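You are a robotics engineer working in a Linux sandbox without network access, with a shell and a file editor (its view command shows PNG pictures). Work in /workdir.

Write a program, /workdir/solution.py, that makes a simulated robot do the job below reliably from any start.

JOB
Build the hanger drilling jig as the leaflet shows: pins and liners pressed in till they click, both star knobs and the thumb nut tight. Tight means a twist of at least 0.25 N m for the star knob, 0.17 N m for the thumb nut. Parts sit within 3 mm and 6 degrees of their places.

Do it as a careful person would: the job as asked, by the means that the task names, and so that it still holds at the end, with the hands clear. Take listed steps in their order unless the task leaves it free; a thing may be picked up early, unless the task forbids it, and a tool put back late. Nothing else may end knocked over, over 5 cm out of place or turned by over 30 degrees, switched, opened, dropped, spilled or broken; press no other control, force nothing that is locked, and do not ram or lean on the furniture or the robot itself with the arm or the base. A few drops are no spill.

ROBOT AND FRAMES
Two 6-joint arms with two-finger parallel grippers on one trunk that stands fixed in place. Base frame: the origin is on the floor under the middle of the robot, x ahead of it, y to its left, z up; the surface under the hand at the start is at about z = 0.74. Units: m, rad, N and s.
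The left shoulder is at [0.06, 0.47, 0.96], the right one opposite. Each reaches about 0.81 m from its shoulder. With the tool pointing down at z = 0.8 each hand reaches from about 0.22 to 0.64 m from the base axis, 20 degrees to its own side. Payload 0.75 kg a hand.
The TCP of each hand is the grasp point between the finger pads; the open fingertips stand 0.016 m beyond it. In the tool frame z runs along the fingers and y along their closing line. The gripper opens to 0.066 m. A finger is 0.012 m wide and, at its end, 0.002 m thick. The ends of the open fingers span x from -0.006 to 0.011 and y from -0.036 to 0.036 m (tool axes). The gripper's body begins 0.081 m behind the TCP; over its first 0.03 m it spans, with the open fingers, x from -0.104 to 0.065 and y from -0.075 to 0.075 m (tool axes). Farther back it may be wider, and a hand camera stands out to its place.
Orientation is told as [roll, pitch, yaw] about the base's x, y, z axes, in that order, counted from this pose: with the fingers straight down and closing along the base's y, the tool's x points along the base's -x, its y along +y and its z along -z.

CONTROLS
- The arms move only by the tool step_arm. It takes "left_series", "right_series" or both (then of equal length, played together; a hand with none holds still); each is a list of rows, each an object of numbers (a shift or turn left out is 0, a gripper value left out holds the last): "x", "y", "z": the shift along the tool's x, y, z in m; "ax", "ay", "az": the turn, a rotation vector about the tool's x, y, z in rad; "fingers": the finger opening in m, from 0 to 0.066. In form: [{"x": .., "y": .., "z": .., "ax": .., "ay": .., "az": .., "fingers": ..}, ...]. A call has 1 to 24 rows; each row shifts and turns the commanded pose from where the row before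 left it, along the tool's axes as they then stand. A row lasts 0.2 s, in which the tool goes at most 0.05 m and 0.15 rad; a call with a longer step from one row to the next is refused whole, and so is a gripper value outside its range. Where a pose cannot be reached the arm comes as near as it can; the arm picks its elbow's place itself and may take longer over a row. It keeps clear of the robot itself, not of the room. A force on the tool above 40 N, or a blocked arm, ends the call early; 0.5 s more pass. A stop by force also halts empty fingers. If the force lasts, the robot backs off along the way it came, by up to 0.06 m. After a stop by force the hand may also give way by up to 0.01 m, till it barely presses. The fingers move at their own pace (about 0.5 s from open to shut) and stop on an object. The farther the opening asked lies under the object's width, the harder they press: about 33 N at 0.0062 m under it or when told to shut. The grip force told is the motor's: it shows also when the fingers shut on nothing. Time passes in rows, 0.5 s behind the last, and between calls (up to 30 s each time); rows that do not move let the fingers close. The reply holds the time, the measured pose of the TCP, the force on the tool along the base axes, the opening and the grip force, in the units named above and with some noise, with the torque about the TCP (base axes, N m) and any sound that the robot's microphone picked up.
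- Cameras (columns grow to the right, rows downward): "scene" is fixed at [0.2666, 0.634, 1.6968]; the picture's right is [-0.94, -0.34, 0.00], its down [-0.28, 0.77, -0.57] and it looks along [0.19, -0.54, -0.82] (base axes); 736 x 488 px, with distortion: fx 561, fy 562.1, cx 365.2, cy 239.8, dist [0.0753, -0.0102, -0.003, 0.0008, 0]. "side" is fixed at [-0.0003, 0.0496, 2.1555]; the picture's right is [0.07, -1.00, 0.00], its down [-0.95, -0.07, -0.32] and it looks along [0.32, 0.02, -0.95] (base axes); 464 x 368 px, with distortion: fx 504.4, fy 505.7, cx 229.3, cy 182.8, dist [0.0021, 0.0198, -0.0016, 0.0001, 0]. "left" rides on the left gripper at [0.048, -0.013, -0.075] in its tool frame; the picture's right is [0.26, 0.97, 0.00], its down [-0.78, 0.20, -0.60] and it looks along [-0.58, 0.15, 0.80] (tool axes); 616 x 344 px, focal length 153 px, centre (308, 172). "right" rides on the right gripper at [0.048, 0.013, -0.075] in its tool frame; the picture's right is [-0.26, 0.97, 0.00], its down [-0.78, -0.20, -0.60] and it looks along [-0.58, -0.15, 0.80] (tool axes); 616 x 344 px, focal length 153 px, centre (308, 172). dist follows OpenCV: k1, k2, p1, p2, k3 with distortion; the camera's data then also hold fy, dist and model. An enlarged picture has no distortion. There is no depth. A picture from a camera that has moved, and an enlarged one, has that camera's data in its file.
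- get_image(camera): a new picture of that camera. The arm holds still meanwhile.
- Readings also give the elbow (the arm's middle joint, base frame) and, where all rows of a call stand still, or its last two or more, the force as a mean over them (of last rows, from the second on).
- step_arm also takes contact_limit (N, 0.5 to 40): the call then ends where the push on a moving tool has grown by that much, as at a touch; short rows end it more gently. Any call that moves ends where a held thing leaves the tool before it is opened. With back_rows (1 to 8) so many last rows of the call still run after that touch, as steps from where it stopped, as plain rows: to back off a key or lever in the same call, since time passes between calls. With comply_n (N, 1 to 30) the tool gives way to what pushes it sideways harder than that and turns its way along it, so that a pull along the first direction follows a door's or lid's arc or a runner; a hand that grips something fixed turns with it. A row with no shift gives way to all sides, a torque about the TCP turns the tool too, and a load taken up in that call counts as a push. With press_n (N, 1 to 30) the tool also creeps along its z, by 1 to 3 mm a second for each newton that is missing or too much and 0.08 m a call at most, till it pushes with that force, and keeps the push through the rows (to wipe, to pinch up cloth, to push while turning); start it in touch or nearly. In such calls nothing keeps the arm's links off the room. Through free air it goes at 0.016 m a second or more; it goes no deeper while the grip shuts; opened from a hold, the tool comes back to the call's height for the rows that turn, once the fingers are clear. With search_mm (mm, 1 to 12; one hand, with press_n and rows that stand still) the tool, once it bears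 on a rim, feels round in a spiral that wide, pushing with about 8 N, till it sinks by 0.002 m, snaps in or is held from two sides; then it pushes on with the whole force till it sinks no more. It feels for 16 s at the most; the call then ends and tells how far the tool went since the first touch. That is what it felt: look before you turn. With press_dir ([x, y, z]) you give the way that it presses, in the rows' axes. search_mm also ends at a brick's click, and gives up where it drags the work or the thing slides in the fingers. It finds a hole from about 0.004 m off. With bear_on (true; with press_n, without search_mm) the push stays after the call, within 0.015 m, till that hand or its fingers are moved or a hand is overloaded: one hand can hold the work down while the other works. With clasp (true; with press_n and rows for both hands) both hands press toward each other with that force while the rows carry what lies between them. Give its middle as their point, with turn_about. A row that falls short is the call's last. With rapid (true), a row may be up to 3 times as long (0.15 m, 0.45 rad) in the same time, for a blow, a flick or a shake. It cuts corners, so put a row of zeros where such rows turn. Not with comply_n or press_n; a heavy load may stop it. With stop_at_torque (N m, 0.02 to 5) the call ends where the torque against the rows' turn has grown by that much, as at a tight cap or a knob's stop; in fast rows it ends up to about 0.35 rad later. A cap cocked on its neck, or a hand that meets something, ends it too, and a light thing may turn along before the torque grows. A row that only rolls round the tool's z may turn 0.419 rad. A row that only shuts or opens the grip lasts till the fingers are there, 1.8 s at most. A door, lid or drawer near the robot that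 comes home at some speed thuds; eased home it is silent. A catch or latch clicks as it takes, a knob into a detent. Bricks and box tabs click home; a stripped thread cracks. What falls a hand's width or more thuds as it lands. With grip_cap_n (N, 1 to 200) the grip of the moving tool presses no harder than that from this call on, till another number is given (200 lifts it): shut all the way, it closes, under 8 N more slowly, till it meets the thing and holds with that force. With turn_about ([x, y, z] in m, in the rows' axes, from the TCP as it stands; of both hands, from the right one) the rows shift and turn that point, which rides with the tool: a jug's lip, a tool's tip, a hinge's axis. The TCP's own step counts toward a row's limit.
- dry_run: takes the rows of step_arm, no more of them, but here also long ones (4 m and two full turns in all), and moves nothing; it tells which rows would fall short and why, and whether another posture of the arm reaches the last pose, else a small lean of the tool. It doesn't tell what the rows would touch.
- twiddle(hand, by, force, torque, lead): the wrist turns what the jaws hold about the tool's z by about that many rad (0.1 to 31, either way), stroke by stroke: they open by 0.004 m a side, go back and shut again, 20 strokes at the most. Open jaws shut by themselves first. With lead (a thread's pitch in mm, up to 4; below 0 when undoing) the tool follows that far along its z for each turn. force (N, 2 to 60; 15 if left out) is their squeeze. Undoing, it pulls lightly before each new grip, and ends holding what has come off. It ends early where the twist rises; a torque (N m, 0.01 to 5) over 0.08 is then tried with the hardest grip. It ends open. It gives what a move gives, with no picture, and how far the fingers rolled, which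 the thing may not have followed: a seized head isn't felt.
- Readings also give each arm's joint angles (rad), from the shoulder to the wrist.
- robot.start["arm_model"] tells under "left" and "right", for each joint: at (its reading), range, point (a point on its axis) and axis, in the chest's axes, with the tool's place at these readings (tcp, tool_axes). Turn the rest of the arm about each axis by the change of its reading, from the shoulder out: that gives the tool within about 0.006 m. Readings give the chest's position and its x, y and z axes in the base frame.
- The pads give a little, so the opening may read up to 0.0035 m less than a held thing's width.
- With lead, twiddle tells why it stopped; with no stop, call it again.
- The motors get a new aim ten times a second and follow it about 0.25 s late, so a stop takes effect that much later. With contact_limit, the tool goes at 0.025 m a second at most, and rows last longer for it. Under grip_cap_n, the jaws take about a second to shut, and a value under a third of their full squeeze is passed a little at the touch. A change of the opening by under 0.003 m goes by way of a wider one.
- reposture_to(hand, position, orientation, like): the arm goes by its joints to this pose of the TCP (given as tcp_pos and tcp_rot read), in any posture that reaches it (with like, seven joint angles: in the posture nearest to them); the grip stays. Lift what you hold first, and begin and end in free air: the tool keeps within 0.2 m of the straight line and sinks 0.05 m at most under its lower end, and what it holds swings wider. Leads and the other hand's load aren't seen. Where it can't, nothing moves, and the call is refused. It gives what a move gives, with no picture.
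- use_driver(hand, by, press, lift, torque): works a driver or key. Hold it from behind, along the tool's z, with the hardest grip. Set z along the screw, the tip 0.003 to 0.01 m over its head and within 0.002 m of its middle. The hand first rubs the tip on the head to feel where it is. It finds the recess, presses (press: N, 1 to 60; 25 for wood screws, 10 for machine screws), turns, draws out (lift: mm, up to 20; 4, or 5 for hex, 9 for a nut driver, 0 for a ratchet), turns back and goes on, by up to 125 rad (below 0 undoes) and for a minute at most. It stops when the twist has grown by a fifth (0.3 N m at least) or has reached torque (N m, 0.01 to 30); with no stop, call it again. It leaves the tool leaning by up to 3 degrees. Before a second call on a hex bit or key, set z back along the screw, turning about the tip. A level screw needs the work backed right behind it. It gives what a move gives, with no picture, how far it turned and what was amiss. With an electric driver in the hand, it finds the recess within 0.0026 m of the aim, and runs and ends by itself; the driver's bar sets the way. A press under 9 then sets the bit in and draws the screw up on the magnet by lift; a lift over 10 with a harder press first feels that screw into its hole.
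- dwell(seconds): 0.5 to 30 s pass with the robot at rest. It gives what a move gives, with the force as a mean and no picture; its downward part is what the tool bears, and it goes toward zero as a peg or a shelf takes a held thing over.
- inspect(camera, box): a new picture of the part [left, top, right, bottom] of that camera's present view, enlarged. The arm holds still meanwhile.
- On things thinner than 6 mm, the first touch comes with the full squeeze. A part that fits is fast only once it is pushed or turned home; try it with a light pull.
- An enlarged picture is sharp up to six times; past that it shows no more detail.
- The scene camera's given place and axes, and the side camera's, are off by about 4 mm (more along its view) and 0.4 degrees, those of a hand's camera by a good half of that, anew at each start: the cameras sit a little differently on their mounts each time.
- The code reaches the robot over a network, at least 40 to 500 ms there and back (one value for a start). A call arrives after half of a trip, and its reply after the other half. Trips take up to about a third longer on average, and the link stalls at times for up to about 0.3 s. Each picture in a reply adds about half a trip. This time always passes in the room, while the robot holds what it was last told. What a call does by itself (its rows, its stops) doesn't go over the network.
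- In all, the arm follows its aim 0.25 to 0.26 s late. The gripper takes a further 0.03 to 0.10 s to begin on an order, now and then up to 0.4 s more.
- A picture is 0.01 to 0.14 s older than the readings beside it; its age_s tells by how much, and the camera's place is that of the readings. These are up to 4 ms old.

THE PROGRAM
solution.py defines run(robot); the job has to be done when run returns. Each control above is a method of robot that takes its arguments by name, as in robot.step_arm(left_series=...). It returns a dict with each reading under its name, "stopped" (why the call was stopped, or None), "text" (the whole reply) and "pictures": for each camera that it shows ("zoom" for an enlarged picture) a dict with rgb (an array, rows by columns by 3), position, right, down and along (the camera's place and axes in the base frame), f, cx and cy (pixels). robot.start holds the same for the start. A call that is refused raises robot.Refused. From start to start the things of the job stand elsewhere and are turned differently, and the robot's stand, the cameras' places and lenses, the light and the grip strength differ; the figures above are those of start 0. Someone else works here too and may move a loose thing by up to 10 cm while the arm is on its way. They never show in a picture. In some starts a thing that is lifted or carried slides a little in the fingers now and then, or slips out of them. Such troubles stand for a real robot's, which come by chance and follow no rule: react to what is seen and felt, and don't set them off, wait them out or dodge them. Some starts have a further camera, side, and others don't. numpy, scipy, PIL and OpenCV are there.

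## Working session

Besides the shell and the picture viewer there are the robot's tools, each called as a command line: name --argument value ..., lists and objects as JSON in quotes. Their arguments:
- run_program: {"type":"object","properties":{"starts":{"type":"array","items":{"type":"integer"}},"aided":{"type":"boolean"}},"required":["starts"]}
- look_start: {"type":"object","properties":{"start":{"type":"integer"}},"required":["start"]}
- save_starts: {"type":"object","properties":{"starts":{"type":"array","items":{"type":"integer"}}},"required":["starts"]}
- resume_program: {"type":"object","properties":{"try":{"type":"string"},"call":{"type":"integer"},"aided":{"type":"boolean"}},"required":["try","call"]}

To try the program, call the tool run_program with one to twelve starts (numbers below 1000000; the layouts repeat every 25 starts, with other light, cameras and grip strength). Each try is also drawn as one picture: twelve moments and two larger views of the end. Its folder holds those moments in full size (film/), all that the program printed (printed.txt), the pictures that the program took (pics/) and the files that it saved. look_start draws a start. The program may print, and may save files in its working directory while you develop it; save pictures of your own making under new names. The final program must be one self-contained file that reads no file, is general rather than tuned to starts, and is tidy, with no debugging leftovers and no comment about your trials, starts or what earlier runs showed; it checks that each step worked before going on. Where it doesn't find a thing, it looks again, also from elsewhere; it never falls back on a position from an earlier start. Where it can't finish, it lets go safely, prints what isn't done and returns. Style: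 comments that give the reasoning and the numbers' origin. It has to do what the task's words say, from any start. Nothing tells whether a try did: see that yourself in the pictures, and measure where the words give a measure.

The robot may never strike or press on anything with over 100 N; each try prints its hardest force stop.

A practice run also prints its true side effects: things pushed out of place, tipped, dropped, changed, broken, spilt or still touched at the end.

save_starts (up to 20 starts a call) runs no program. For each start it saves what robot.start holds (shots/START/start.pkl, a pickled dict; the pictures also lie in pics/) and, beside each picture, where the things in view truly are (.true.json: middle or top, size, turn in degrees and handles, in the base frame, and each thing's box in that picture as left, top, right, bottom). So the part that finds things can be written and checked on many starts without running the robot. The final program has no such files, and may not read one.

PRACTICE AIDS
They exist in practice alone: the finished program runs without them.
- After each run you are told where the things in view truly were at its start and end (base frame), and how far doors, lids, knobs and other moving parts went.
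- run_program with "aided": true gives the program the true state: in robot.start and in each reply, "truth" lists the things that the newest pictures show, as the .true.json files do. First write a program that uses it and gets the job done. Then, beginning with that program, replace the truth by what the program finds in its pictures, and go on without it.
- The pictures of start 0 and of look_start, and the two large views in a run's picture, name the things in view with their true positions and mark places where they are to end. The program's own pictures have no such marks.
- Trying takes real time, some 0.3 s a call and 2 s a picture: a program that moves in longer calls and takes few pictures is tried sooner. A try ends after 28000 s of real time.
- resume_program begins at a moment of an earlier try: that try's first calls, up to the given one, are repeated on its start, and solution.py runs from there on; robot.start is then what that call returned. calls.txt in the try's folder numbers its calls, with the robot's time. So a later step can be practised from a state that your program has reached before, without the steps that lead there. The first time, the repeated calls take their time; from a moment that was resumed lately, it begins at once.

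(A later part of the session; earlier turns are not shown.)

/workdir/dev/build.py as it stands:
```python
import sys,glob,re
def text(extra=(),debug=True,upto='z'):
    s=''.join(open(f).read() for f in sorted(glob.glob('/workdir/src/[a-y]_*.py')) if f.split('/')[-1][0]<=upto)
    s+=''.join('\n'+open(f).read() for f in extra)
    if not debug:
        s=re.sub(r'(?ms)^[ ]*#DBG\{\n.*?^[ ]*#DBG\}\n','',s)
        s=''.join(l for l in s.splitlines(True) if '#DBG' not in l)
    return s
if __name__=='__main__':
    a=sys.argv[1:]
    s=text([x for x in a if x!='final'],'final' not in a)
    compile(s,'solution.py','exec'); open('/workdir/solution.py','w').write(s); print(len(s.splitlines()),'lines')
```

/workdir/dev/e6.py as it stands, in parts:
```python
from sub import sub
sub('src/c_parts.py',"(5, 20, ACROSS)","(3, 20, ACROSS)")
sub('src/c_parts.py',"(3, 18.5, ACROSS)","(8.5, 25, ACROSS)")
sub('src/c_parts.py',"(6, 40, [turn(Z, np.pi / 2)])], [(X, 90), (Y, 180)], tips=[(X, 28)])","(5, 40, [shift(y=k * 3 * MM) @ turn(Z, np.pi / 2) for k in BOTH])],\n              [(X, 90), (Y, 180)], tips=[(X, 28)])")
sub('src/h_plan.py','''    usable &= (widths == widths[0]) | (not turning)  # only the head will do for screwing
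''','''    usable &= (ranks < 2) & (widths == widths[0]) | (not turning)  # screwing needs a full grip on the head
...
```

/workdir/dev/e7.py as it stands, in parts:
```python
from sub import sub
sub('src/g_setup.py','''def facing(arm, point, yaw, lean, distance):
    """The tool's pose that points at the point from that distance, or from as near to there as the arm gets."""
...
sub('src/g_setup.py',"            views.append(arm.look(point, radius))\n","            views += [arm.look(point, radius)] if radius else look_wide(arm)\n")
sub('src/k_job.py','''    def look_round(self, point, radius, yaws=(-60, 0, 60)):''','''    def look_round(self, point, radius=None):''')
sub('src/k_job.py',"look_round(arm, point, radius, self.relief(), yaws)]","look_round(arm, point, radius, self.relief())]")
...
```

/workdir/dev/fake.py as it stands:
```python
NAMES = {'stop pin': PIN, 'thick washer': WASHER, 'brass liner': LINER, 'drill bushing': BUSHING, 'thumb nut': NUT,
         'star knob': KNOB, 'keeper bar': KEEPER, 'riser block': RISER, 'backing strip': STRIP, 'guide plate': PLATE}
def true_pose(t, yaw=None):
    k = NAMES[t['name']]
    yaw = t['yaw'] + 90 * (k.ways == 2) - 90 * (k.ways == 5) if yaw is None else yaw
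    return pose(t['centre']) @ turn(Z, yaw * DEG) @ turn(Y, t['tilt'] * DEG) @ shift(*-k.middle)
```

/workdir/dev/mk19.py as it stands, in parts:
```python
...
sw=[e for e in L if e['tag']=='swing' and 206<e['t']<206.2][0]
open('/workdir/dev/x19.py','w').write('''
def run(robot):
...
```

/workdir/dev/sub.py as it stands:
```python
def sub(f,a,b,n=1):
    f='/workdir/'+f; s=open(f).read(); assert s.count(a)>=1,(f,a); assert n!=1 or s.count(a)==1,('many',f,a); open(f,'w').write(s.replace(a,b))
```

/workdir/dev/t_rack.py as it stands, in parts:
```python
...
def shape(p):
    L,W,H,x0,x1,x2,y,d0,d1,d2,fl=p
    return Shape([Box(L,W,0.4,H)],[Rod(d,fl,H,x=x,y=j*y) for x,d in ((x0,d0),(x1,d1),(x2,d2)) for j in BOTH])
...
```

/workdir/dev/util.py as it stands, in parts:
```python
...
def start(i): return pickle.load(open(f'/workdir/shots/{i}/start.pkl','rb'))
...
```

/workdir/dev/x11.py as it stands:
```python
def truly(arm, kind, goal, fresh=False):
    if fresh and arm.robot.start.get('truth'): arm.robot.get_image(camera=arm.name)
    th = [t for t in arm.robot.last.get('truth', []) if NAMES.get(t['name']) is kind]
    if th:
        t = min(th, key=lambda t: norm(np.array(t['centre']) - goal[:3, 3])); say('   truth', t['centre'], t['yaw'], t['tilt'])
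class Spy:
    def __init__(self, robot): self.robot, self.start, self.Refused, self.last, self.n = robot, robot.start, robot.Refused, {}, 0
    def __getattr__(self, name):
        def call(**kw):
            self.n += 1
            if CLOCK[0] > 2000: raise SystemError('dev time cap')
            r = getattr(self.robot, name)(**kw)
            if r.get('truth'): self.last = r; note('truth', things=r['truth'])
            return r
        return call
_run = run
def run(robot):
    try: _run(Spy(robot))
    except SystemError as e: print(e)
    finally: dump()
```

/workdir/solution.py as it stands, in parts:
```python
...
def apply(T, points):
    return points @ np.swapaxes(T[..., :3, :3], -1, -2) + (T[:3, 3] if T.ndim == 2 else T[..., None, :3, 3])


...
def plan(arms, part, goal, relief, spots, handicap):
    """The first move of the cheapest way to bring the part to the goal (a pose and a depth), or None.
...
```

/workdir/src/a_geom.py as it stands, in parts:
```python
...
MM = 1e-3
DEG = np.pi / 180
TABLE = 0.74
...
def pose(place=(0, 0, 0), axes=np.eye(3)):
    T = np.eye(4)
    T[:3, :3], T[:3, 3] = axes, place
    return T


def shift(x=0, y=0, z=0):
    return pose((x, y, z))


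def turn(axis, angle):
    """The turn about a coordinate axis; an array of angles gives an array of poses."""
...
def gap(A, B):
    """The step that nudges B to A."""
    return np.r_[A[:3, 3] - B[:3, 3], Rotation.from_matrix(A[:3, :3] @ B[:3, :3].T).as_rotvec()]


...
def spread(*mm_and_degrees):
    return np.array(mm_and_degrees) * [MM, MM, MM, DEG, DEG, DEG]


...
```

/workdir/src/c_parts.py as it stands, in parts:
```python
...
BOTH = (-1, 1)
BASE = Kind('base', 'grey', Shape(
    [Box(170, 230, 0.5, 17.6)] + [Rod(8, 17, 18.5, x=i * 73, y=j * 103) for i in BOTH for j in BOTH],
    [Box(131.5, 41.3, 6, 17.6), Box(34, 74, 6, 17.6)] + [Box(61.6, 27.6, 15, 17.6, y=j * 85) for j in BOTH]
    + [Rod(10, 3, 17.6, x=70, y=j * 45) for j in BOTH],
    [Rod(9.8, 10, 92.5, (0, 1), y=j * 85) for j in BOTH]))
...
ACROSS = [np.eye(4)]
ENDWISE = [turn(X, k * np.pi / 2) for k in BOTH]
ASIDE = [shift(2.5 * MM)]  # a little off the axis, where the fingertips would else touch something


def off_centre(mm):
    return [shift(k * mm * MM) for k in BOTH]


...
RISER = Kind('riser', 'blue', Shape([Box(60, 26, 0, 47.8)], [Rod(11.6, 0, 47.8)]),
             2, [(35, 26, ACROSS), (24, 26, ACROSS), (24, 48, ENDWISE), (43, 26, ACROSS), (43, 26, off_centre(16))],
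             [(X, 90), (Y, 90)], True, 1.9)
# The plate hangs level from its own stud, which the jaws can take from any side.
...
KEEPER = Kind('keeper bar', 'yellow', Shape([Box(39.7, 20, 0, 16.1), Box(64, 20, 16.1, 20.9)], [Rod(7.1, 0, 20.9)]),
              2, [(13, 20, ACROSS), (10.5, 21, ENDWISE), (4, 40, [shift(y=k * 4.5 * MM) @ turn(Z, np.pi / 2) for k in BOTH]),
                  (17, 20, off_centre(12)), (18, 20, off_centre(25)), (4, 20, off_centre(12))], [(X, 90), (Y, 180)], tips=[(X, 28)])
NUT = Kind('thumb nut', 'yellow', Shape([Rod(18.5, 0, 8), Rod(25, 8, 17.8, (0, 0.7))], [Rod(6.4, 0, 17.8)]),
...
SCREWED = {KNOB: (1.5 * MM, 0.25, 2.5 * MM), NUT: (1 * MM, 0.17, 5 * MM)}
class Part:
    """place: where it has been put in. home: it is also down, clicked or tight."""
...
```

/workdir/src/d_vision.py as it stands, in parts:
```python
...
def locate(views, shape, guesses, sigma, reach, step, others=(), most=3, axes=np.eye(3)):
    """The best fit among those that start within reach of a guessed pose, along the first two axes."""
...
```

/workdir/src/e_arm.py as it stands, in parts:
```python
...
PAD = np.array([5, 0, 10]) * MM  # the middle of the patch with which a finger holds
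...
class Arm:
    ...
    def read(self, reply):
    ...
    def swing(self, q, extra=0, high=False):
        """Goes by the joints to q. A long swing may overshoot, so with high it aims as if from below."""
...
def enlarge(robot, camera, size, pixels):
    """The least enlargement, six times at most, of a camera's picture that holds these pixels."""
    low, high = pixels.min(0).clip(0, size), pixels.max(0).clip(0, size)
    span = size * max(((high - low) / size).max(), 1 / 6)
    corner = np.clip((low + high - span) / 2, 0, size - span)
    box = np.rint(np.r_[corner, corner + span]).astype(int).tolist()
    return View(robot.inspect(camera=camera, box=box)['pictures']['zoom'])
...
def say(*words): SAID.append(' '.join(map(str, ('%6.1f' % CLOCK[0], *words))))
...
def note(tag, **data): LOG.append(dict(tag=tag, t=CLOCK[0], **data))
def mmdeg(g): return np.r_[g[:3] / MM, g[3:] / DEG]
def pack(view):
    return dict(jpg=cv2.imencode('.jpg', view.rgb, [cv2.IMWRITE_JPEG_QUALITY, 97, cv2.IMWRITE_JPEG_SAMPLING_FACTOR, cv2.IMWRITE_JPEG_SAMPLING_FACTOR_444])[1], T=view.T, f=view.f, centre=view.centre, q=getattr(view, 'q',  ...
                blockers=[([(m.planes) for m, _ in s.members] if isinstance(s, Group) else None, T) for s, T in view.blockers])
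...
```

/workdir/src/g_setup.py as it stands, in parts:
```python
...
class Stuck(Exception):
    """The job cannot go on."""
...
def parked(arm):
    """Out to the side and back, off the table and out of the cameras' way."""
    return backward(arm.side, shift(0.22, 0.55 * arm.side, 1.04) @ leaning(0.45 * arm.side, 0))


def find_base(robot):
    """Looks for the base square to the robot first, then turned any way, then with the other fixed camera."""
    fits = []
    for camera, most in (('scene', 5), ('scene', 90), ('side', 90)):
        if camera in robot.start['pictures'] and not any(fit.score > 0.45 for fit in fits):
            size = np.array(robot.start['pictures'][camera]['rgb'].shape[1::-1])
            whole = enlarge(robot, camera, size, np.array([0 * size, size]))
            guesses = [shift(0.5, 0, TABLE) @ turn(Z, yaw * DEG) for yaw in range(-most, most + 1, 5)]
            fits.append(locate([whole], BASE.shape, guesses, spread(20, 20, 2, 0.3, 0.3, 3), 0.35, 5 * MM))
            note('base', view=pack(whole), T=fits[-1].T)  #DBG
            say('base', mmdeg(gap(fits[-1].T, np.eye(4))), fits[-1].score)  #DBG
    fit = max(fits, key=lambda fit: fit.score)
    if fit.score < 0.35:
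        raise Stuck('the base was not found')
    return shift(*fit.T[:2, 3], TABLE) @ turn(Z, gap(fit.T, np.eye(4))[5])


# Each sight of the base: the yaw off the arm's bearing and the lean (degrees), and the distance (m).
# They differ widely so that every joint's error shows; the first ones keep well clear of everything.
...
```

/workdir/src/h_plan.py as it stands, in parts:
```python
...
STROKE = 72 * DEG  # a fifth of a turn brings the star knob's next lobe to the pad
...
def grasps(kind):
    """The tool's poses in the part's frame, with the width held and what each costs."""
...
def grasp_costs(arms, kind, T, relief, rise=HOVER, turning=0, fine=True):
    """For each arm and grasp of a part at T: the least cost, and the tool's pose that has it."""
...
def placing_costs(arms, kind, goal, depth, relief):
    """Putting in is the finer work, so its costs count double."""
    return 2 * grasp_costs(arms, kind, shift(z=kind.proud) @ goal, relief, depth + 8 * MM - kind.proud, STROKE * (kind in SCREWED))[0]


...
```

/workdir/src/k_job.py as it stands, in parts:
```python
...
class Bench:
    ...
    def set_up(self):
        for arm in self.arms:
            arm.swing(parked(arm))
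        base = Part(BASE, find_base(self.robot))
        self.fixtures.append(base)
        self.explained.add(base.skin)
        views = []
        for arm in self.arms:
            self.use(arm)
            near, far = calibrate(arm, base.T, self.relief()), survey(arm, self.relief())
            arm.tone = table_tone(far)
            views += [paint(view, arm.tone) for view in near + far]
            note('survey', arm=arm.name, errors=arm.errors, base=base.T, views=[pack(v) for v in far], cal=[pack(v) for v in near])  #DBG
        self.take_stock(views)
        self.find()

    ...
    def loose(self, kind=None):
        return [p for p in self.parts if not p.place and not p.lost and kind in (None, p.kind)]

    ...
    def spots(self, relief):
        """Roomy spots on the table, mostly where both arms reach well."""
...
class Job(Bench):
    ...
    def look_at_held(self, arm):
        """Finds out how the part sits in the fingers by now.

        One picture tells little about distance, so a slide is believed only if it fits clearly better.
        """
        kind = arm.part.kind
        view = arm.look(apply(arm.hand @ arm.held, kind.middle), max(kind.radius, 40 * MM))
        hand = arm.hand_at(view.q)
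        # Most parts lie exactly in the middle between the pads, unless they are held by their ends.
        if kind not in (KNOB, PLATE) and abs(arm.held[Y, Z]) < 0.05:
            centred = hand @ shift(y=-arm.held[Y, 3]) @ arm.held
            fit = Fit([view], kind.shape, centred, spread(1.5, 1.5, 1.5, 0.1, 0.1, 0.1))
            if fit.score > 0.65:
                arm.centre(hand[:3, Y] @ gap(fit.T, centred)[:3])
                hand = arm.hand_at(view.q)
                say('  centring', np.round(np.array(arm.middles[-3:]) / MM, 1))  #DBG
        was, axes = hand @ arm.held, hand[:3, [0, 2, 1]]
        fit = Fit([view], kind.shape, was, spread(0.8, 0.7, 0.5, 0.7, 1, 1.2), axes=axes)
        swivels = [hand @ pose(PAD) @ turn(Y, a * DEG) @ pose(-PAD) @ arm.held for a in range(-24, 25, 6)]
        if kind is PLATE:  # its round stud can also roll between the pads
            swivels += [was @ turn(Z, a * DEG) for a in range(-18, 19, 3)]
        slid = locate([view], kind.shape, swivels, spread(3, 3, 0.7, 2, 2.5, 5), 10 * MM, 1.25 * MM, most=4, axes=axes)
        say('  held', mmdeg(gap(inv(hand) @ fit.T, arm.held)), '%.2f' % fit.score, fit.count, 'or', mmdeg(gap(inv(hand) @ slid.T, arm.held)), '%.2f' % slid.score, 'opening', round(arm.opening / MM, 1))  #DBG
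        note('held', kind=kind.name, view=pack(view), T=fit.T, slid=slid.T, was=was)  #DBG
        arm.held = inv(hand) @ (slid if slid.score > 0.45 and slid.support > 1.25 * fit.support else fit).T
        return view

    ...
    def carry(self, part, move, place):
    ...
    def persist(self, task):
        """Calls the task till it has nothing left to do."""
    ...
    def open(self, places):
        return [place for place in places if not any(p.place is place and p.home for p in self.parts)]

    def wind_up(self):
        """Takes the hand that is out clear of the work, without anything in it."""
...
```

```bash
cd /workdir && cat > /tmp/ed4.py <<'E'
import sys,re; sys.path.insert(0,'/workdir/dev')
from sub import sub
s=open('src/g_setup.py').read()
a,b=s.index('def find_base(robot):'),s.index('# Each sight of the base')
s=s[:a]+'''def sight_base(robot, camera, most):
    """The best fit of the base in a fixed camera's picture, turned from square by that many degrees at most."""
    size = np.array(robot.start['pictures'][camera]['rgb'].shape[1::-1])
    whole = enlarge(robot, camera, size, np.array([0 * size, size]))
    guesses = [shift(0.5, 0, TABLE) @ turn(Z, yaw * DEG) for yaw in range(-most, most + 1, 5)]
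    fit = locate([whole], BASE.shape, guesses, spread(20, 20, 2, 0.3, 0.3, 3), 0.35, 5 * MM)
    note('base', view=pack(whole), T=fit.T)  #DBG
    say('base', camera, mmdeg(gap(fit.T, np.eye(4))), fit.score)  #DBG
    return fit


def find_base(robot, arms):
    """An arm may hide the base, so it is sought before and after they are parked, then from the side, then turned any way."""
    fits = [sight_base(robot, 'scene', 5)]
    for arm in arms:
        arm.swing(parked(arm))
    # In plain view the base scores over 0.7; other things score up to 0.5.
    for camera, most, enough in (('scene', 5, 1), ('side', 5, 0.65), ('scene', 90, 0.55), ('side', 90, 0.55)):
        if camera in robot.start['pictures'] and all(fit.score < enough for fit in fits):
            fits.append(sight_base(robot, camera, most))
    fit = max(fits, key=lambda fit: fit.score)
    if fit.score < 0.35:
        raise Stuck('the base was not found')
    return shift(*fit.T[:2, 3], TABLE) @ turn(Z, gap(fit.T, np.eye(4))[5])


'''+s[b:]
open('src/g_setup.py','w').write(s)
sub('src/k_job.py', """        for arm in self.arms:
            arm.swing(parked(arm))
        base = Part(BASE, find_base(self.robot))
""", """        base = Part(BASE, find_base(self.robot, self.arms))
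""")
sub('src/c_parts.py', """where the fingertips would else touch something
""", """where the fingertips would else touch something
ASKEW = [turn(X, k * 22 * DEG) for k in BOTH]  # out of square, for a bar that lies crosswise at the end of the reach
""")
sub('src/c_parts.py', """(18, 20, off_centre(25)), (4, 20, off_centre(12))], [(X, 90), (Y, 180)], tips=[(X, 28)])""",
"""(18, 20, off_centre(25)), (4, 20, off_centre(12)), (15, 24, ASKEW)],
              [(X, 90), (Y, 180)], tips=[(X, 28)])""")
sub('src/c_parts.py', """(43, 26, ACROSS), (43, 26, off_centre(16))],
             [(X, 90), (Y, 90)], True, 1.9)""", """(43, 26, ACROSS), (43, 26, off_centre(16)),
                 (42, 30, ASKEW)], [(X, 90), (Y, 90)], True, 1.9)""")
sub('src/h_plan.py', """    \"\"\"Putting in is the finer work, so its costs count double.\"\"\"
    return 2 * grasp_costs(arms, kind, shift(z=kind.proud) @ goal, relief, depth + 8 * MM - kind.proud, STROKE * (kind in SCREWED))[0]
""", """    \"\"\"Putting in is the finer work, so its costs count double, and the jaws must hold the part squarely.\"\"\"
    costs, _ = grasp_costs(arms, kind, shift(z=kind.proud) @ goal, relief, depth + 8 * MM - kind.proud, STROKE * (kind in SCREWED))
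    return np.where(np.abs(grasps(kind)[0][:, Z, Y]) < 0.05, 2 * costs, np.inf)
""")
sub('src/k_job.py', """        slid = locate([view], kind.shape, swivels,""", """        if kind in (RISER, KEEPER) and 0.2 < abs(arm.held[Y, Z]) < 0.5:  # taken askew, it may have come square
            swivels += [hand @ pose(PAD) @ inv(hand) @ was @ T @ inv(was) @ hand @ pose(-PAD) @ arm.held for T in ASKEW]
        slid = locate([view], kind.shape, swivels,""")
E
python3 /tmp/ed4.py; grep -n "def nudge" -A8 src/a_geom.py; grep -n "def gap" -A6 src/a_geom.py
```

```text
53:def nudge(T, step):
54-    """T shifted by step[:3] and turned about its own origin by step[3:], along the outer axes."""
55-    return pose(T[:3, 3] + step[:3], cv2.Rodrigues(np.asarray(step[3:], float))[0] @ T[:3, :3])
56-
57-
58-def gap(A, B):
59-    """The step that nudges B to A."""
60-    return np.r_[A[:3, 3] - B[:3, 3], Rotation.from_matrix(A[:3, :3] @ B[:3, :3].T).as_rotvec()]
61-
58:def gap(A, B):
59-    """The step that nudges B to A."""
60-    return np.r_[A[:3, 3] - B[:3, 3], Rotation.from_matrix(A[:3, :3] @ B[:3, :3].T).as_rotvec()]
61-
62-
63-def between(A, B, pace):
64-    """Poses on the straight way from A to B, pace or 0.12 rad apart at the most."""
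```

```bash
cd /workdir && cat > /tmp/ed5.py <<'E'
import sys,re; sys.path.insert(0,'/workdir/dev')
from sub import sub
sub('src/k_job.py', """            swivels += [hand @ pose(PAD) @ inv(hand) @ was @ T @ inv(was) @ hand @ pose(-PAD) @ arm.held for T in ASKEW]
""", """            pads = pose(apply(inv(arm.held), PAD))
            swivels += [was @ pads @ T @ inv(pads) for T in ASKEW]
""")
E
python3 /tmp/ed5.py; cat > dev/x20.py <<'E'
def _run(robot):
    job = Job(robot); job.set_up()
    for kind in (KEEPER, RISER):
        def task(done=[]):
            if kind in done: return False
            done.append(kind)
            part = job.loose(kind)[0]; G = grasps(kind)[0]; askew = (0.2 < abs(G[:, Z, Y])) & (abs(G[:, Z, Y]) < .5)
            relief = job.relief(part)
            move = plan(job.arms, part, None, relief, job.spots(relief), 100 * ~askew)
            say('askew', move and move.width)
            if move:
                job.carry(part, move, None)
                say('believed', part.middle * 1e3, gap(part.T, np.eye(4))[3:] / DEG, 'base', job.fixtures[0].T[:2, 3] * 1e3); truly(move.arm, kind, part.T, 1)
            return True
        job.persist(task)
    job.wind_up()
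E
python3 dev/build.py dev/fake.py dev/x11.py && cd dev && OMP_NUM_THREADS=1 python3 t_24.py | head -12 && cd .. && python3 dev/build.py dev/fake.py dev/x11.py dev/x20.py && tail -32 solution.py | head -14
```

```text
2305 lines
[604.27 123.71 750.88] [-1.57 -0.37 72.09] [510.05 -22.21 740.  ]
start all [16.04   inf] [26  0]
start noclutter [16.04   inf] [26  0]
start bare [16.04   inf] [26  0]
  placing [7.18 2.  ] [103 156]
  move (np.float64(47.45777335304021), array([ 0.34, -0.07,  0.74]), None) spots 16
built all [16.04   inf] [18  0]
built noclutter [16.04   inf] [18  0]
built bare [16.04   inf] [26  0]
  placing [12.92  2.  ] [ 66 105]
  move (np.float64(47.486758891212816), array([0.37, 0.  , 0.74]), None) spots 16
0.56 [17. 17. 17. 17.  0.  0.  0.  0.  0.  0.  0.  0.  0.  0.  0.]
2322 lines
class Spy:
    def __init__(self, robot): self.robot, self.start, self.Refused, self.last, self.n = robot, robot.start, robot.Refused, {}, 0
    def __getattr__(self, name):
        def call(**kw):
            self.n += 1
            if CLOCK[0] > 2000: raise SystemError('dev time cap')
            r = getattr(self.robot, name)(**kw)
            if r.get('truth'): self.last = r; note('truth', things=r['truth'])
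            return r
        return call
_run = run
def run(robot):
    try: _run(Spy(robot))
    except SystemError as e: print(e)
```

run_program --starts '[424,449,474,20,420,445]' --aided true

```text
start 424: the program ran to its end; ended at 384 s after 268 calls; force stops 0; side effects: none; picture: runs/044_start424/film.png
truly, at the start (base frame, m): backing strip middle [0.377, 0.042, 0.746], turned -36.0 degrees; guide plate middle [0.457, 0.214, 0.758], turned -9.0 degrees; riser block middle [0.298, 0.269, 0.764], turned -116.0 degrees; thick washer middle [0.281, -0.187, 0.744], turned 3.0 degrees; drill bushing middle [0.337, -0.144, 0.758], turned 119.0 degrees; riser block middle [0.3, 0.155, 0.764], turned -177.0 degrees; thick washer middle [0.287, -0.028, 0.744], turned 145.0 degrees; drill bushing middle [0.705, -0.318, 0.758], turned -121.0 degrees; keeper bar middle [0.614, 0.116, 0.751], turned -17.0 degrees; stop pin middle [0.402, -0.048, 0.76], turned 167.0 degrees; star knob middle [0.302, -0.335, 0.754], turned -49.0 degrees; brass liner middle [0.274, -0.248, 0.75], turned 139.0 degrees; stop pin middle [0.428, -0.157, 0.76], turned -149.0 degrees; star knob middle [0.592, -0.371, 0.754], turned -7.0 degrees; brass liner middle [0.457, -0.402, 0.75], turned -115.0 degrees; thumb nut middle [0.38, -0.248, 0.749], turned 84.0 degrees
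truly, at the end (base frame, m): backing strip middle [0.377, 0.042, 0.746], turned -36.0 degrees; guide plate middle [0.457, 0.214, 0.758], turned -9.0 degrees; riser block middle [0.336, -0.079, 0.764], turned -94.0 degrees; thick washer middle [0.281, -0.187, 0.744], turned 3.0 degrees; drill bushing middle [0.337, -0.144, 0.758], turned 119.0 degrees; riser block middle [0.3, 0.155, 0.764], turned -177.0 degrees; thick washer middle [0.287, -0.028, 0.744], turned 145.0 degrees; drill bushing middle [0.705, -0.318, 0.758], turned -121.0 degrees; keeper bar middle [0.273, 0.006, 0.751], turned -60.0 degrees; stop pin middle [0.402, -0.048, 0.76], turned 167.0 degrees; star knob middle [0.302, -0.335, 0.754], turned -49.0 degrees; brass liner middle [0.274, -0.248, 0.75], turned 139.0 degrees; stop pin middle [0.428, -0.157, 0.76], turned -149.0 degrees; star knob middle [0.592, -0.371, 0.754], turned -7.0 degrees; brass liner middle [0.457, -0.402, 0.75], turned -115.0 degrees; thumb nut middle [0.38, -0.248, 0.749], turned 84.0 degrees
Trying again: the keeper bar sits badly in the fingers.
sim 384 real 791

start 449: the program ran to its end; ended at 301 s after 174 calls; force stops 0; side effects: none; picture: runs/044_start449/film.png
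truly, at the start (base frame, m): backing strip middle [0.377, 0.042, 0.746], turned -36.0 degrees; guide plate middle [0.457, 0.214, 0.758], turned -9.0 degrees; riser block middle [0.298, 0.269, 0.764], turned -116.0 degrees; thick washer middle [0.281, -0.187, 0.744], turned 3.0 degrees; drill bushing middle [0.337, -0.144, 0.758], turned 119.0 degrees; riser block middle [0.3, 0.155, 0.764], turned -177.0 degrees; thick washer middle [0.287, -0.028, 0.744], turned 145.0 degrees; drill bushing middle [0.705, -0.318, 0.758], turned -121.0 degrees; keeper bar middle [0.614, 0.116, 0.751], turned -17.0 degrees; stop pin middle [0.402, -0.048, 0.76], turned 167.0 degrees; star knob middle [0.302, -0.335, 0.754], turned -49.0 degrees; brass liner middle [0.274, -0.248, 0.75], turned 139.0 degrees; stop pin middle [0.428, -0.157, 0.76], turned -149.0 degrees; star knob middle [0.592, -0.371, 0.754], turned -7.0 degrees; brass liner middle [0.457, -0.402, 0.75], turned -115.0 degrees; thumb nut middle [0.38, -0.248, 0.749], turned 84.0 degrees
truly, at the end (base frame, m): backing strip middle [0.377, 0.042, 0.746], turned -36.0 degrees; guide plate middle [0.457, 0.214, 0.758], turned -9.0 degrees; riser block middle [0.297, 0.049, 0.764], turned 120.0 degrees; thick washer middle [0.281, -0.187, 0.744], turned 3.0 degrees; drill bushing middle [0.337, -0.144, 0.758], turned 119.0 degrees; riser block middle [0.3, 0.155, 0.764], turned -177.0 degrees; thick washer middle [0.287, -0.028, 0.744], turned 145.0 degrees; drill bushing middle [0.705, -0.318, 0.758], turned -121.0 degrees; keeper bar middle [0.337, -0.071, 0.751], turned 105.0 degrees; stop pin middle [0.402, -0.048, 0.76], turned 167.0 degrees; star knob middle [0.302, -0.335, 0.754], turned -49.0 degrees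; brass liner middle [0.274, -0.248, 0.75], turned 139.0 degrees; stop pin middle [0.428, -0.157, 0.76], turned -149.0 degrees; star knob middle [0.592, -0.371, 0.754], turned -7.0 degrees; brass liner middle [0.457, -0.402, 0.75], turned -115.0 degrees; thumb nut middle [0.38, -0.248, 0.749], turned 84.0 degrees
sim 301 real 613

start 474: the program ran to its end; ended at 333 s after 200 calls; force stops 0; side effects: none; picture: runs/044_start474/film.png
truly, at the start (base frame, m): backing strip middle [0.377, 0.042, 0.746], turned -36.0 degrees; guide plate middle [0.457, 0.214, 0.758], turned -9.0 degrees; riser block middle [0.298, 0.269, 0.764], turned -116.0 degrees; thick washer middle [0.281, -0.187, 0.744], turned 3.0 degrees; drill bushing middle [0.337, -0.144, 0.758], turned 119.0 degrees; riser block middle [0.3, 0.155, 0.764], turned -177.0 degrees; thick washer middle [0.287, -0.028, 0.744], turned 145.0 degrees; drill bushing middle [0.705, -0.318, 0.758], turned -121.0 degrees; keeper bar middle [0.614, 0.116, 0.751], turned -17.0 degrees; stop pin middle [0.402, -0.048, 0.76], turned 167.0 degrees; star knob middle [0.302, -0.335, 0.754], turned -49.0 degrees; brass liner middle [0.274, -0.248, 0.75], turned 139.0 degrees; stop pin middle [0.428, -0.157, 0.76], turned -149.0 degrees; star knob middle [0.592, -0.371, 0.754], turned -7.0 degrees; brass liner middle [0.457, -0.402, 0.75], turned -115.0 degrees; thumb nut middle [0.38, -0.248, 0.749], turned 84.0 degrees
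truly, at the end (base frame, m): backing strip middle [0.377, 0.042, 0.746], turned -36.0 degrees; guide plate middle [0.457, 0.214, 0.758], turned -9.0 degrees; riser block middle [0.309, 0.216, 0.764], turned -125.0 degrees; thick washer middle [0.281, -0.187, 0.744], turned 3.0 degrees; drill bushing middle [0.337, -0.144, 0.758], turned 119.0 degrees; riser block middle [0.3, 0.155, 0.764], turned -177.0 degrees; thick washer middle [0.287, -0.028, 0.744], turned 145.0 degrees; drill bushing middle [0.705, -0.318, 0.758], turned -121.0 degrees; keeper bar middle [0.337, -0.072, 0.751], turned -90.0 degrees; stop pin middle [0.402, -0.048, 0.76], turned 167.0 degrees; star knob middle [0.302, -0.335, 0.754], turned -49.0 degrees; brass liner middle [0.274, -0.248, 0.75], turned 139.0 degrees; stop pin middle [0.428, -0.157, 0.76], turned -149.0 degrees; star knob middle [0.592, -0.371, 0.754], turned -7.0 degrees; brass liner middle [0.457, -0.402, 0.75], turned -115.0 degrees; thumb nut middle [0.38, -0.248, 0.749], turned 84.0 degrees
Trying again: the riser is not where it was.
sim 333 real 611

start 20: the program ran to its end; ended at 346 s after 199 calls; force stops 0; side effects: none; picture: runs/044_start20/film.png
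truly, at the start (base frame, m): backing strip middle [0.353, 0.092, 0.746], turned -58.0 degrees; guide plate middle [0.495, 0.328, 0.758], turned -14.0 degrees; riser block middle [0.314, 0.228, 0.764], turned -177.0 degrees; thick washer middle [0.408, 0.18, 0.744], turned 29.0 degrees; drill bushing middle [0.58, -0.331, 0.758], turned 147.0 degrees; riser block middle [0.312, 0.384, 0.764], turned -84.0 degrees; thick washer middle [0.265, 0.219, 0.744], turned -78.0 degrees; drill bushing middle [0.519, -0.069, 0.756], turned 12.0 degrees; keeper bar middle [0.301, -0.013, 0.751], turned -85.0 degrees; stop pin middle [0.402, 0.057, 0.748], turned 38.0 degrees; star knob middle [0.401, -0.246, 0.754], turned 144.0 degrees; brass liner middle [0.426, -0.188, 0.75], turned 171.0 degrees; stop pin middle [0.631, -0.074, 0.76], turned 157.0 degrees; star knob middle [0.368, -0.085, 0.754], turned -69.0 degrees; brass liner middle [0.671, -0.22, 0.75], turned -22.0 degrees; thumb nut middle [0.303, -0.174, 0.749], turned 50.0 degrees
truly, at the end (base frame, m): backing strip middle [0.353, 0.092, 0.746], turned -58.0 degrees; guide plate middle [0.495, 0.328, 0.758], turned -14.0 degrees; riser block middle [0.314, 0.228, 0.764], turned -177.0 degrees; thick washer middle [0.408, 0.18, 0.744], turned 29.0 degrees; drill bushing middle [0.58, -0.331, 0.758], turned 147.0 degrees; riser block middle [0.312, -0.052, 0.764], turned 90.0 degrees; thick washer middle [0.265, 0.219, 0.744], turned -78.0 degrees; drill bushing middle [0.519, -0.069, 0.756], turned 12.0 degrees; keeper bar middle [0.376, -0.004, 0.751], turned -90.0 degrees; stop pin middle [0.402, 0.057, 0.748], turned 38.0 degrees; star knob middle [0.401, -0.246, 0.754], turned 144.0 degrees; brass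 liner middle [0.426, -0.188, 0.75], turned 171.0 degrees; stop pin middle [0.631, -0.074, 0.76], turned 157.0 degrees; star knob middle [0.368, -0.085, 0.754], turned -69.0 degrees; brass liner middle [0.671, -0.22, 0.75], turned -22.0 degrees; thumb nut middle [0.303, -0.174, 0.749], turned 50.0 degrees
sim 346 real 754

start 420: the program ran to its end; ended at 394 s after 217 calls; force stops 0; side effects: none; picture: runs/044_start420/film.png
truly, at the start (base frame, m): backing strip middle [0.353, 0.092, 0.746], turned -58.0 degrees; guide plate middle [0.495, 0.328, 0.758], turned -14.0 degrees; riser block middle [0.314, 0.228, 0.764], turned -177.0 degrees; thick washer middle [0.408, 0.18, 0.744], turned 29.0 degrees; drill bushing middle [0.58, -0.331, 0.758], turned 147.0 degrees; riser block middle [0.312, 0.384, 0.764], turned -84.0 degrees; thick washer middle [0.265, 0.219, 0.744], turned -78.0 degrees; drill bushing middle [0.519, -0.069, 0.756], turned 12.0 degrees; keeper bar middle [0.301, -0.013, 0.751], turned -85.0 degrees; stop pin middle [0.402, 0.057, 0.748], turned 38.0 degrees; star knob middle [0.401, -0.246, 0.754], turned 144.0 degrees; brass liner middle [0.426, -0.188, 0.75], turned 171.0 degrees; stop pin middle [0.631, -0.074, 0.76], turned 157.0 degrees; star knob middle [0.368, -0.085, 0.754], turned -69.0 degrees; brass liner middle [0.671, -0.22, 0.75], turned -22.0 degrees; thumb nut middle [0.303, -0.174, 0.749], turned 50.0 degrees
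truly, at the end (base frame, m): backing strip middle [0.353, 0.092, 0.746], turned -58.0 degrees; guide plate middle [0.495, 0.328, 0.758], turned -14.0 degrees; riser block middle [0.314, 0.228, 0.764], turned -177.0 degrees; thick washer middle [0.408, 0.18, 0.744], turned 29.0 degrees; drill bushing middle [0.58, -0.331, 0.758], turned 147.0 degrees; riser block middle [0.309, -0.05, 0.764], turned 90.0 degrees; thick washer middle [0.265, 0.219, 0.744], turned -78.0 degrees; drill bushing middle [0.519, -0.069, 0.756], turned 12.0 degrees; keeper bar middle [0.362, 0.003, 0.751], turned -91.0 degrees; stop pin middle [0.402, 0.057, 0.748], turned 38.0 degrees; star knob middle [0.401, -0.246, 0.754], turned 144.0 degrees; brass liner middle [0.426, -0.188, 0.75], turned 171.0 degrees; stop pin middle [0.631, -0.074, 0.76], turned 157.0 degrees; star knob middle [0.368, -0.085, 0.754], turned -69.0 degrees; brass liner middle [0.671, -0.22, 0.75], turned -22.0 degrees; thumb nut middle [0.303, -0.174, 0.749], turned 50.0 degrees
sim 394 real 821

start 445: the program ran to its end; ended at 500 s after 292 calls; force stops 0; side effects: none; picture: runs/044_start445/film.png
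truly, at the start (base frame, m): backing strip middle [0.353, 0.092, 0.746], turned -58.0 degrees; guide plate middle [0.495, 0.328, 0.758], turned -14.0 degrees; riser block middle [0.314, 0.228, 0.764], turned -177.0 degrees; thick washer middle [0.408, 0.18, 0.744], turned 29.0 degrees; drill bushing middle [0.58, -0.331, 0.758], turned 147.0 degrees; riser block middle [0.312, 0.384, 0.764], turned -84.0 degrees; thick washer middle [0.265, 0.219, 0.744], turned -78.0 degrees; drill bushing middle [0.519, -0.069, 0.756], turned 12.0 degrees; keeper bar middle [0.301, -0.013, 0.751], turned -85.0 degrees; stop pin middle [0.402, 0.057, 0.748], turned 38.0 degrees; star knob middle [0.401, -0.246, 0.754], turned 144.0 degrees; brass liner middle [0.426, -0.188, 0.75], turned 171.0 degrees; stop pin middle [0.631, -0.074, 0.76], turned 157.0 degrees; star knob middle [0.368, -0.085, 0.754], turned -69.0 degrees; brass liner middle [0.671, -0.22, 0.75], turned -22.0 degrees; thumb nut middle [0.303, -0.174, 0.749], turned 50.0 degrees
truly, at the end (base frame, m): backing strip middle [0.353, 0.092, 0.746], turned -58.0 degrees; guide plate middle [0.495, 0.328, 0.758], turned -14.0 degrees; riser block middle [0.314, 0.228, 0.764], turned -177.0 degrees; thick washer middle [0.408, 0.18, 0.744], turned 29.0 degrees; drill bushing middle [0.58, -0.331, 0.758], turned 147.0 degrees; riser block middle [0.357, 0.016, 0.764], turned -89.0 degrees; thick washer middle [0.265, 0.219, 0.744], turned -78.0 degrees; drill bushing middle [0.519, -0.069, 0.756], turned 12.0 degrees; keeper bar middle [0.347, -0.042, 0.751], turned -79.0 degrees; stop pin middle [0.402, 0.057, 0.748], turned 38.0 degrees; star knob middle [0.401, -0.246, 0.754], turned 144.0 degrees; brass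 liner middle [0.426, -0.188, 0.75], turned 171.0 degrees; stop pin middle [0.631, -0.074, 0.76], turned 157.0 degrees; star knob middle [0.368, -0.085, 0.754], turned -69.0 degrees; brass liner middle [0.671, -0.22, 0.75], turned -22.0 degrees; thumb nut middle [0.303, -0.174, 0.749], turned 50.0 degrees
Trying again: the keeper bar is not where it was.
sim 500 real 1039
```

```bash
cd /workdir && for r in runs/044_*; do echo == $r; grep -v "centring\|halved\|identify\|misfit" $r/say.txt | cut -c1-175; done
```

```text
== runs/044_start20
   0.0 base scene [515.2  74.1 740.2   0.3   0.3   0.1] 0.8022153493644697
   6.1 base scene [ 524.8 -104.1  737.1   -0.5    0.     3.3] 0.4767498643179515
 275.2 askew 0.024
 275.2 MOVE keeper bar left cost 34.9 [371.   0. 740.]
 294.3 pick keeper bar left lean 0 q [1.  0.6 1.5 0.3 0.7 0.9] seen [ 0.3  0.2 -0.3 -0.1  0.  -0.3] 0.83
 298.8   gripped 22.4 22.3 off [ 1.  -2.   2.4 -0.7 -0.2 -0. ]
 300.0   place cost 10.3
 303.1   held [0.1 0.  0.8 0.1 0.5 0.1] 0.28 129 or [ 0.1 -4.   4.3 20.5  1.5 -0.1] 0.81 opening 19.8
 304.9     laid [ 0.8  0.  -0.1 -0.3 -0.2  0.1] F [-8.3 14.8  3.2] M [-1.2  0.1 -0.9] w 19.5
 307.3 believed [371.8   0.  750.4] [0. 0. 0.] base [515.2  74.1]
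 307.3    truth [0.376, -0.004, 0.751] -90.0 0
 307.3 askew 0.03
 307.3 MOVE riser left cost 33.6 [305. -48. 740.]
 319.2 pick riser left lean -10 q [ 0.   0.2  2.3  0.5  0.9 -0.4] seen [ 0.4 -0.6 -0.7  0.  -0.1  0.2] 0.81
 324.2   gripped 30.4 22.0 off [ 1.5 -0.   0.3 -0.1 -0.2 -0.3]
 325.5   place cost 10.4
 329.5   held [ 0.1  0.2 -0.2 -0.4  0.5  1.2] 0.25 139 or [ -1.  -14.8   6.   21.8  -0.2   4.1] 0.85 opening 26.0
 329.5   place cost 0.3
 336.1   held [-0.1 -0.8  0.  -0.2  0.1  0.2] 0.88 167 or [-0.1 -0.9  0.2 -0.2  0.2  0.2] 0.88 opening 26.0
 338.1     laid [ 2.3 -1.7  1.1 -0.4 -0.4 -0.1] F [-5.5 12.8  2.6] M [ 1.1  1.3 -0.7] w 26.0
 340.5 believed [307.3 -49.7 763.9] [  0.   0. 180.] base [515.2  74.1]
 340.5    truth [0.312, -0.052, 0.764] 90.0 0
== runs/044_start420
   0.0 base scene [529.7  65.8 746.8  -0.3  -0.1   0.3] 0.7968359535202841
   6.0 base scene [530.   65.4 746.4  -0.2  -0.1   0.2] 0.7552654074939416
 318.2 askew 0.024
 318.2 MOVE keeper bar left cost 34.9 [371.   0. 740.]
 340.9 pick keeper bar left lean 0 q [1.  0.6 1.5 0.3 0.7 0.9] seen [ 0.3  0.2 -0.3 -0.1  0.  -0.3] 0.79
 345.3   gripped 21.9 32.5 off [ 0.6 -2.4  2.8 -0.6 -0.2 -0. ]
 346.5   place cost 10.3
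 349.5   held [ 0.2  0.5  0.6  0.3 -0.2  0.1] 0.51 128 or [ 0.2 -6.1  4.4 20.9  0.9 -0.3] 0.84 opening 19.4
 351.3     laid [ 1.2 -1.5 -0.1 -0.3 -0.2  0. ] F [-8.1 13.   2.3] M [-1.   0.8 -0.8] w 19.4
 353.8 believed [372.2  -1.5 750.4] [0. 0. 0.] base [529.7  65.8]
 353.8    truth [0.362, 0.003, 0.751] -91.0 0
 353.8 askew 0.03
 353.8 MOVE riser left cost 33.7 [317. -54. 740.]
 366.6 pick riser left lean -9 q [ 0.   0.2  2.3  0.5  0.9 -0.3] seen [ 0.6 -0.3 -0.5  0.  -0.1  0.3] 0.85
 372.2   gripped 30.3 33.2 off [-0.1 -0.7  0.  -0.2  0.2  0.1]
 373.5   place cost 10.4
 377.5   held [-0.2 -0.3  0.6  0.4 -0.5  0.6] 0.51 140 or [ -0.7 -15.6   7.1  20.5  -0.    3.7] 0.83 opening 25.7
 377.5   place cost 0.3
 383.3   held [-0.3  0.  -0.2 -0.2 -0.2  0. ] 0.84 92 or [-0.3  0.  -0.3 -0.2 -0.2  0.1] 0.84 opening 25.7
 385.6     laid [ 2.5 -0.4  0.5 -0.2 -0.3 -0. ] F [-4.2 11.4  2.5] M [-1.1  0.1 -0.9] w 25.7
 387.8 believed [319.5 -54.4 763.9] [  0.   0. 180.] base [529.7  65.8]
 387.8    truth [0.309, -0.05, 0.764] 90.0 0
== runs/044_start424
   0.0 base scene [523.  -28.9 738.   -0.2  -0.1   0. ] 0.800229927282399
   5.7 base scene [523. -29. 738.  -0.  -0.  -0.] 0.5183088831166129
 265.6 displaced []
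 283.5 askew 0.024
 283.5 MOVE keeper bar left cost 36.7 [344. -69. 740.]
 298.9 pick keeper bar left lean -5 q [ 0.6  0.9  0.9 -0.1  0.8  1.9] seen [-0.5 -0.6 -0.4 -0.   0.1  0.7] 0.76
 304.4   gripped 19.8 20.9 off [ 0.7 -0.1  3.5 -0.4 -0.2  0.1]
 305.6   place cost 10.3
 309.7   held [-1.7 -0.3 -0.3  0.3 -1.  -0.3] 0.35 121 or [-1.9 -5.7 -0.4 20.6 -1.5  2.7] 0.82 opening 19.8
 309.7   place cost inf
 309.7 MISHAP the keeper bar sits badly in the fingers
 329.4 displaced []
 344.1 askew 0.03
 344.1 MOVE riser left cost 33.4 [344. -69. 740.]
 363.8 pick riser left lean 0 q [ 0.5  0.2  2.3  0.5  0.7 -0.4] seen [-0.9  0.1 -0.2  0.  -0.   1. ] 0.80
 368.8   gripped 29.6 20.9 off [ 1.3  0.6  0.6  0.1 -0.3  0.3]
 369.9   place cost 10.3
 374.7   held [0.7 0.2 0.5 0.  0.3 0.2] 0.42 171 or [-7.6 -0.8 10.1  0.9 -7.   1.1] 0.49 opening 27.2
 376.5     laid [-1.4 -1.1 -0.2 -0.5  0.1  0. ] F [-8.2 12.1  0.2] M [-0.1 -1.3  0.8] w 27.2
 379.3 believed [342.6 -70.1 763.9] [  0.   0. 180.] base [523.  -28.9]
 379.3    truth [0.336, -0.079, 0.764] -94.0 0
== runs/044_start445
   0.0 base scene [519.4  63.  740.   -0.2  -0.   -0.3] 0.7845586798934426
   6.3 base scene [702.   58.5 740.8  -0.1   0.1   6.7] 0.38377838122921276
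 373.1 displaced []
 415.6 askew 0.024
 415.6 MOVE keeper bar right cost 35.0 [365.  -3. 740.]
 433.2 pick keeper bar right lean 0 q [1.  0.6 1.6 0.3 0.7 0.5] seen [ 12.  -13.5   0.    0.    0.   -0.2] 0.10
 433.2 MISHAP the keeper bar is not where it was
 447.1 displaced []
 460.4 askew 0.03
 460.4 MOVE riser left cost 33.6 [356.  12. 740.]
 480.2 pick riser left lean -9 q [ 0.   0.2  2.3  0.5  0.9 -0.3] seen [ 0.9 -0.3 -0.5 -0.1 -0.   0.4] 0.77
 485.6   gripped 30.1 33.3 off [ 0.5 -0.1  0.2 -0.2  0.2  0. ]
 486.8   place cost 10.4
 490.7   held [-0.5  0.4  0.1 -0.3 -0.5  0.8] 0.46 137 or [ -1.5 -15.3   7.   21.   -0.6   4.4] 0.78 opening 25.7
 492.8     laid [-0.1 -2.1  0.1 -0.3 -0.   0.2] F [-10.7  15.4   0.5] M [-1.7  0.2 -0.8] w 25.7
 495.2 believed [355.9   9.9 763.9] [0. 0. 0.] base [519.4  63. ]
 495.2    truth [0.357, 0.016, 0.764] -89.0 0
== runs/044_start449
   0.0 base scene [529.6 -31.9 735.8  -0.1   0.2  -0.6] 0.6131920764534118
   6.0 base scene [529.1 -32.8 736.7  -0.1   0.   -0.4] 0.764621241692995
 221.9 askew 0.024
 221.9 MOVE keeper bar left cost 36.4 [344. -69. 740.]
 241.7 pick keeper bar left lean -10 q [0.6 0.9 0.9 0.1 0.7 1.7] seen [-0.2 -0.3 -0.3 -0.   0.   0.5] 0.79
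 250.8   gripped 19.7 32.5 off [ 0.9 -0.9  3.3 -0.4 -0.4 -0.1]
 252.1   place cost 10.4
 256.8   held [-0.9  1.  -0.9  1.  -0.1  0.8] 0.61 108 or [-1.2 -6.6 -0.1 22.  -0.9  4.4] 0.87 opening 19.6
 256.8   place cost 5.1
 263.5   held [-0.1  0.9  0.1  0.2  0.2  0.1] 0.89 102 or [ 0.6  1.   0.6  0.1  2.6 -0.3] 0.94 opening 19.6
 266.0     laid [ 0.  -1.3  0.3 -0.4 -0.3 -0. ] F [-7.9 18.   4.4] M [-0.7  1.1 -0.5] w 19.6
 269.0 believed [344.  -70.3 750.4] [  -0.   -0. -165.] base [529.1 -32.8]
 269.0    truth [0.337, -0.071, 0.751] 105.0 0
 269.0 askew 0.03
 269.0 MOVE riser left cost 33.3 [305.  51. 740.]
 278.4 pick riser left lean 0 q [ 0.5  0.2  2.3  0.5  0.7 -0.4] seen [-0.7 -0.1 -0.  -0.  -0.   1.1] 0.84
 283.8   gripped 29.7 33.3 off [ 0.1 -0.1  0.3 -0.2  0.   0.1]
 285.2   place cost 10.3
 290.8   held [ 0.1  0.7  1.3  0.7 -0.2  0.2] 0.42 130 or [  0.7 -15.7   6.8  22.    0.2   0.1] 0.75 opening 25.9
 292.9     laid [ 0.5 -1.2  1.   0.  -0.  -0.1] F [ 4.1 -9.4 -2.9] M [ 1.5  0.8 -0.3] w 25.7
 295.4 believed [305.5  49.8 763.9] [ 0.   0.  29.8] base [529.1 -32.8]
 295.4    truth [0.297, 0.049, 0.764] 120.0 0
== runs/044_start474
   0.0 base scene [519.6 -30.1 743.7   0.2   0.1  -0.2] 0.802187339801883
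   6.0 base scene [519.6 -29.9 743.5   0.2   0.2  -0.2] 0.8055509795986215
 239.3 askew 0.024
 239.3 MOVE keeper bar left cost 36.3 [335. -66. 740.]
 261.1 pick keeper bar left lean -5 q [ 0.6  0.9  0.9 -0.1  0.8  1.9] seen [-0.2 -0.1 -0.4 -0.   0.1  0.6] 0.82
 270.4   gripped 19.7 31.3 off [ 1.5 -0.9  5.1 -0.6 -0.3  0. ]
 271.8   place cost 10.3
 276.9   held [ 0.6  1.2 -0.7  2.   0.9  0.1] 0.54 134 or [-0.4 -0.6 -1.   6.9 -2.7  1.6] 0.83 opening 19.7
 279.2     laid [ 1.3 -1.3  2.5 -0.6 -0.1  0.2] F [-8.2 13.4  3.7] M [-0.8 -0.1 -0.1] w 19.7
 281.6 believed [336.3 -67.3 750.4] [0. 0. 0.] base [519.6 -29.9]
 281.6    truth [0.337, -0.072, 0.751] -90.0 0
 281.6 askew 0.03
 281.6 MOVE riser left cost 33.3 [305.  66. 740.]
 293.1 pick riser left lean 0 q [ 0.5  0.2  2.3  0.5  0.7 -0.4] seen [ 8.8 -6.4 -0.   0.  -0.  -2.4] 0.10
 293.1 MISHAP the riser is not where it was
 310.1 displaced []
```

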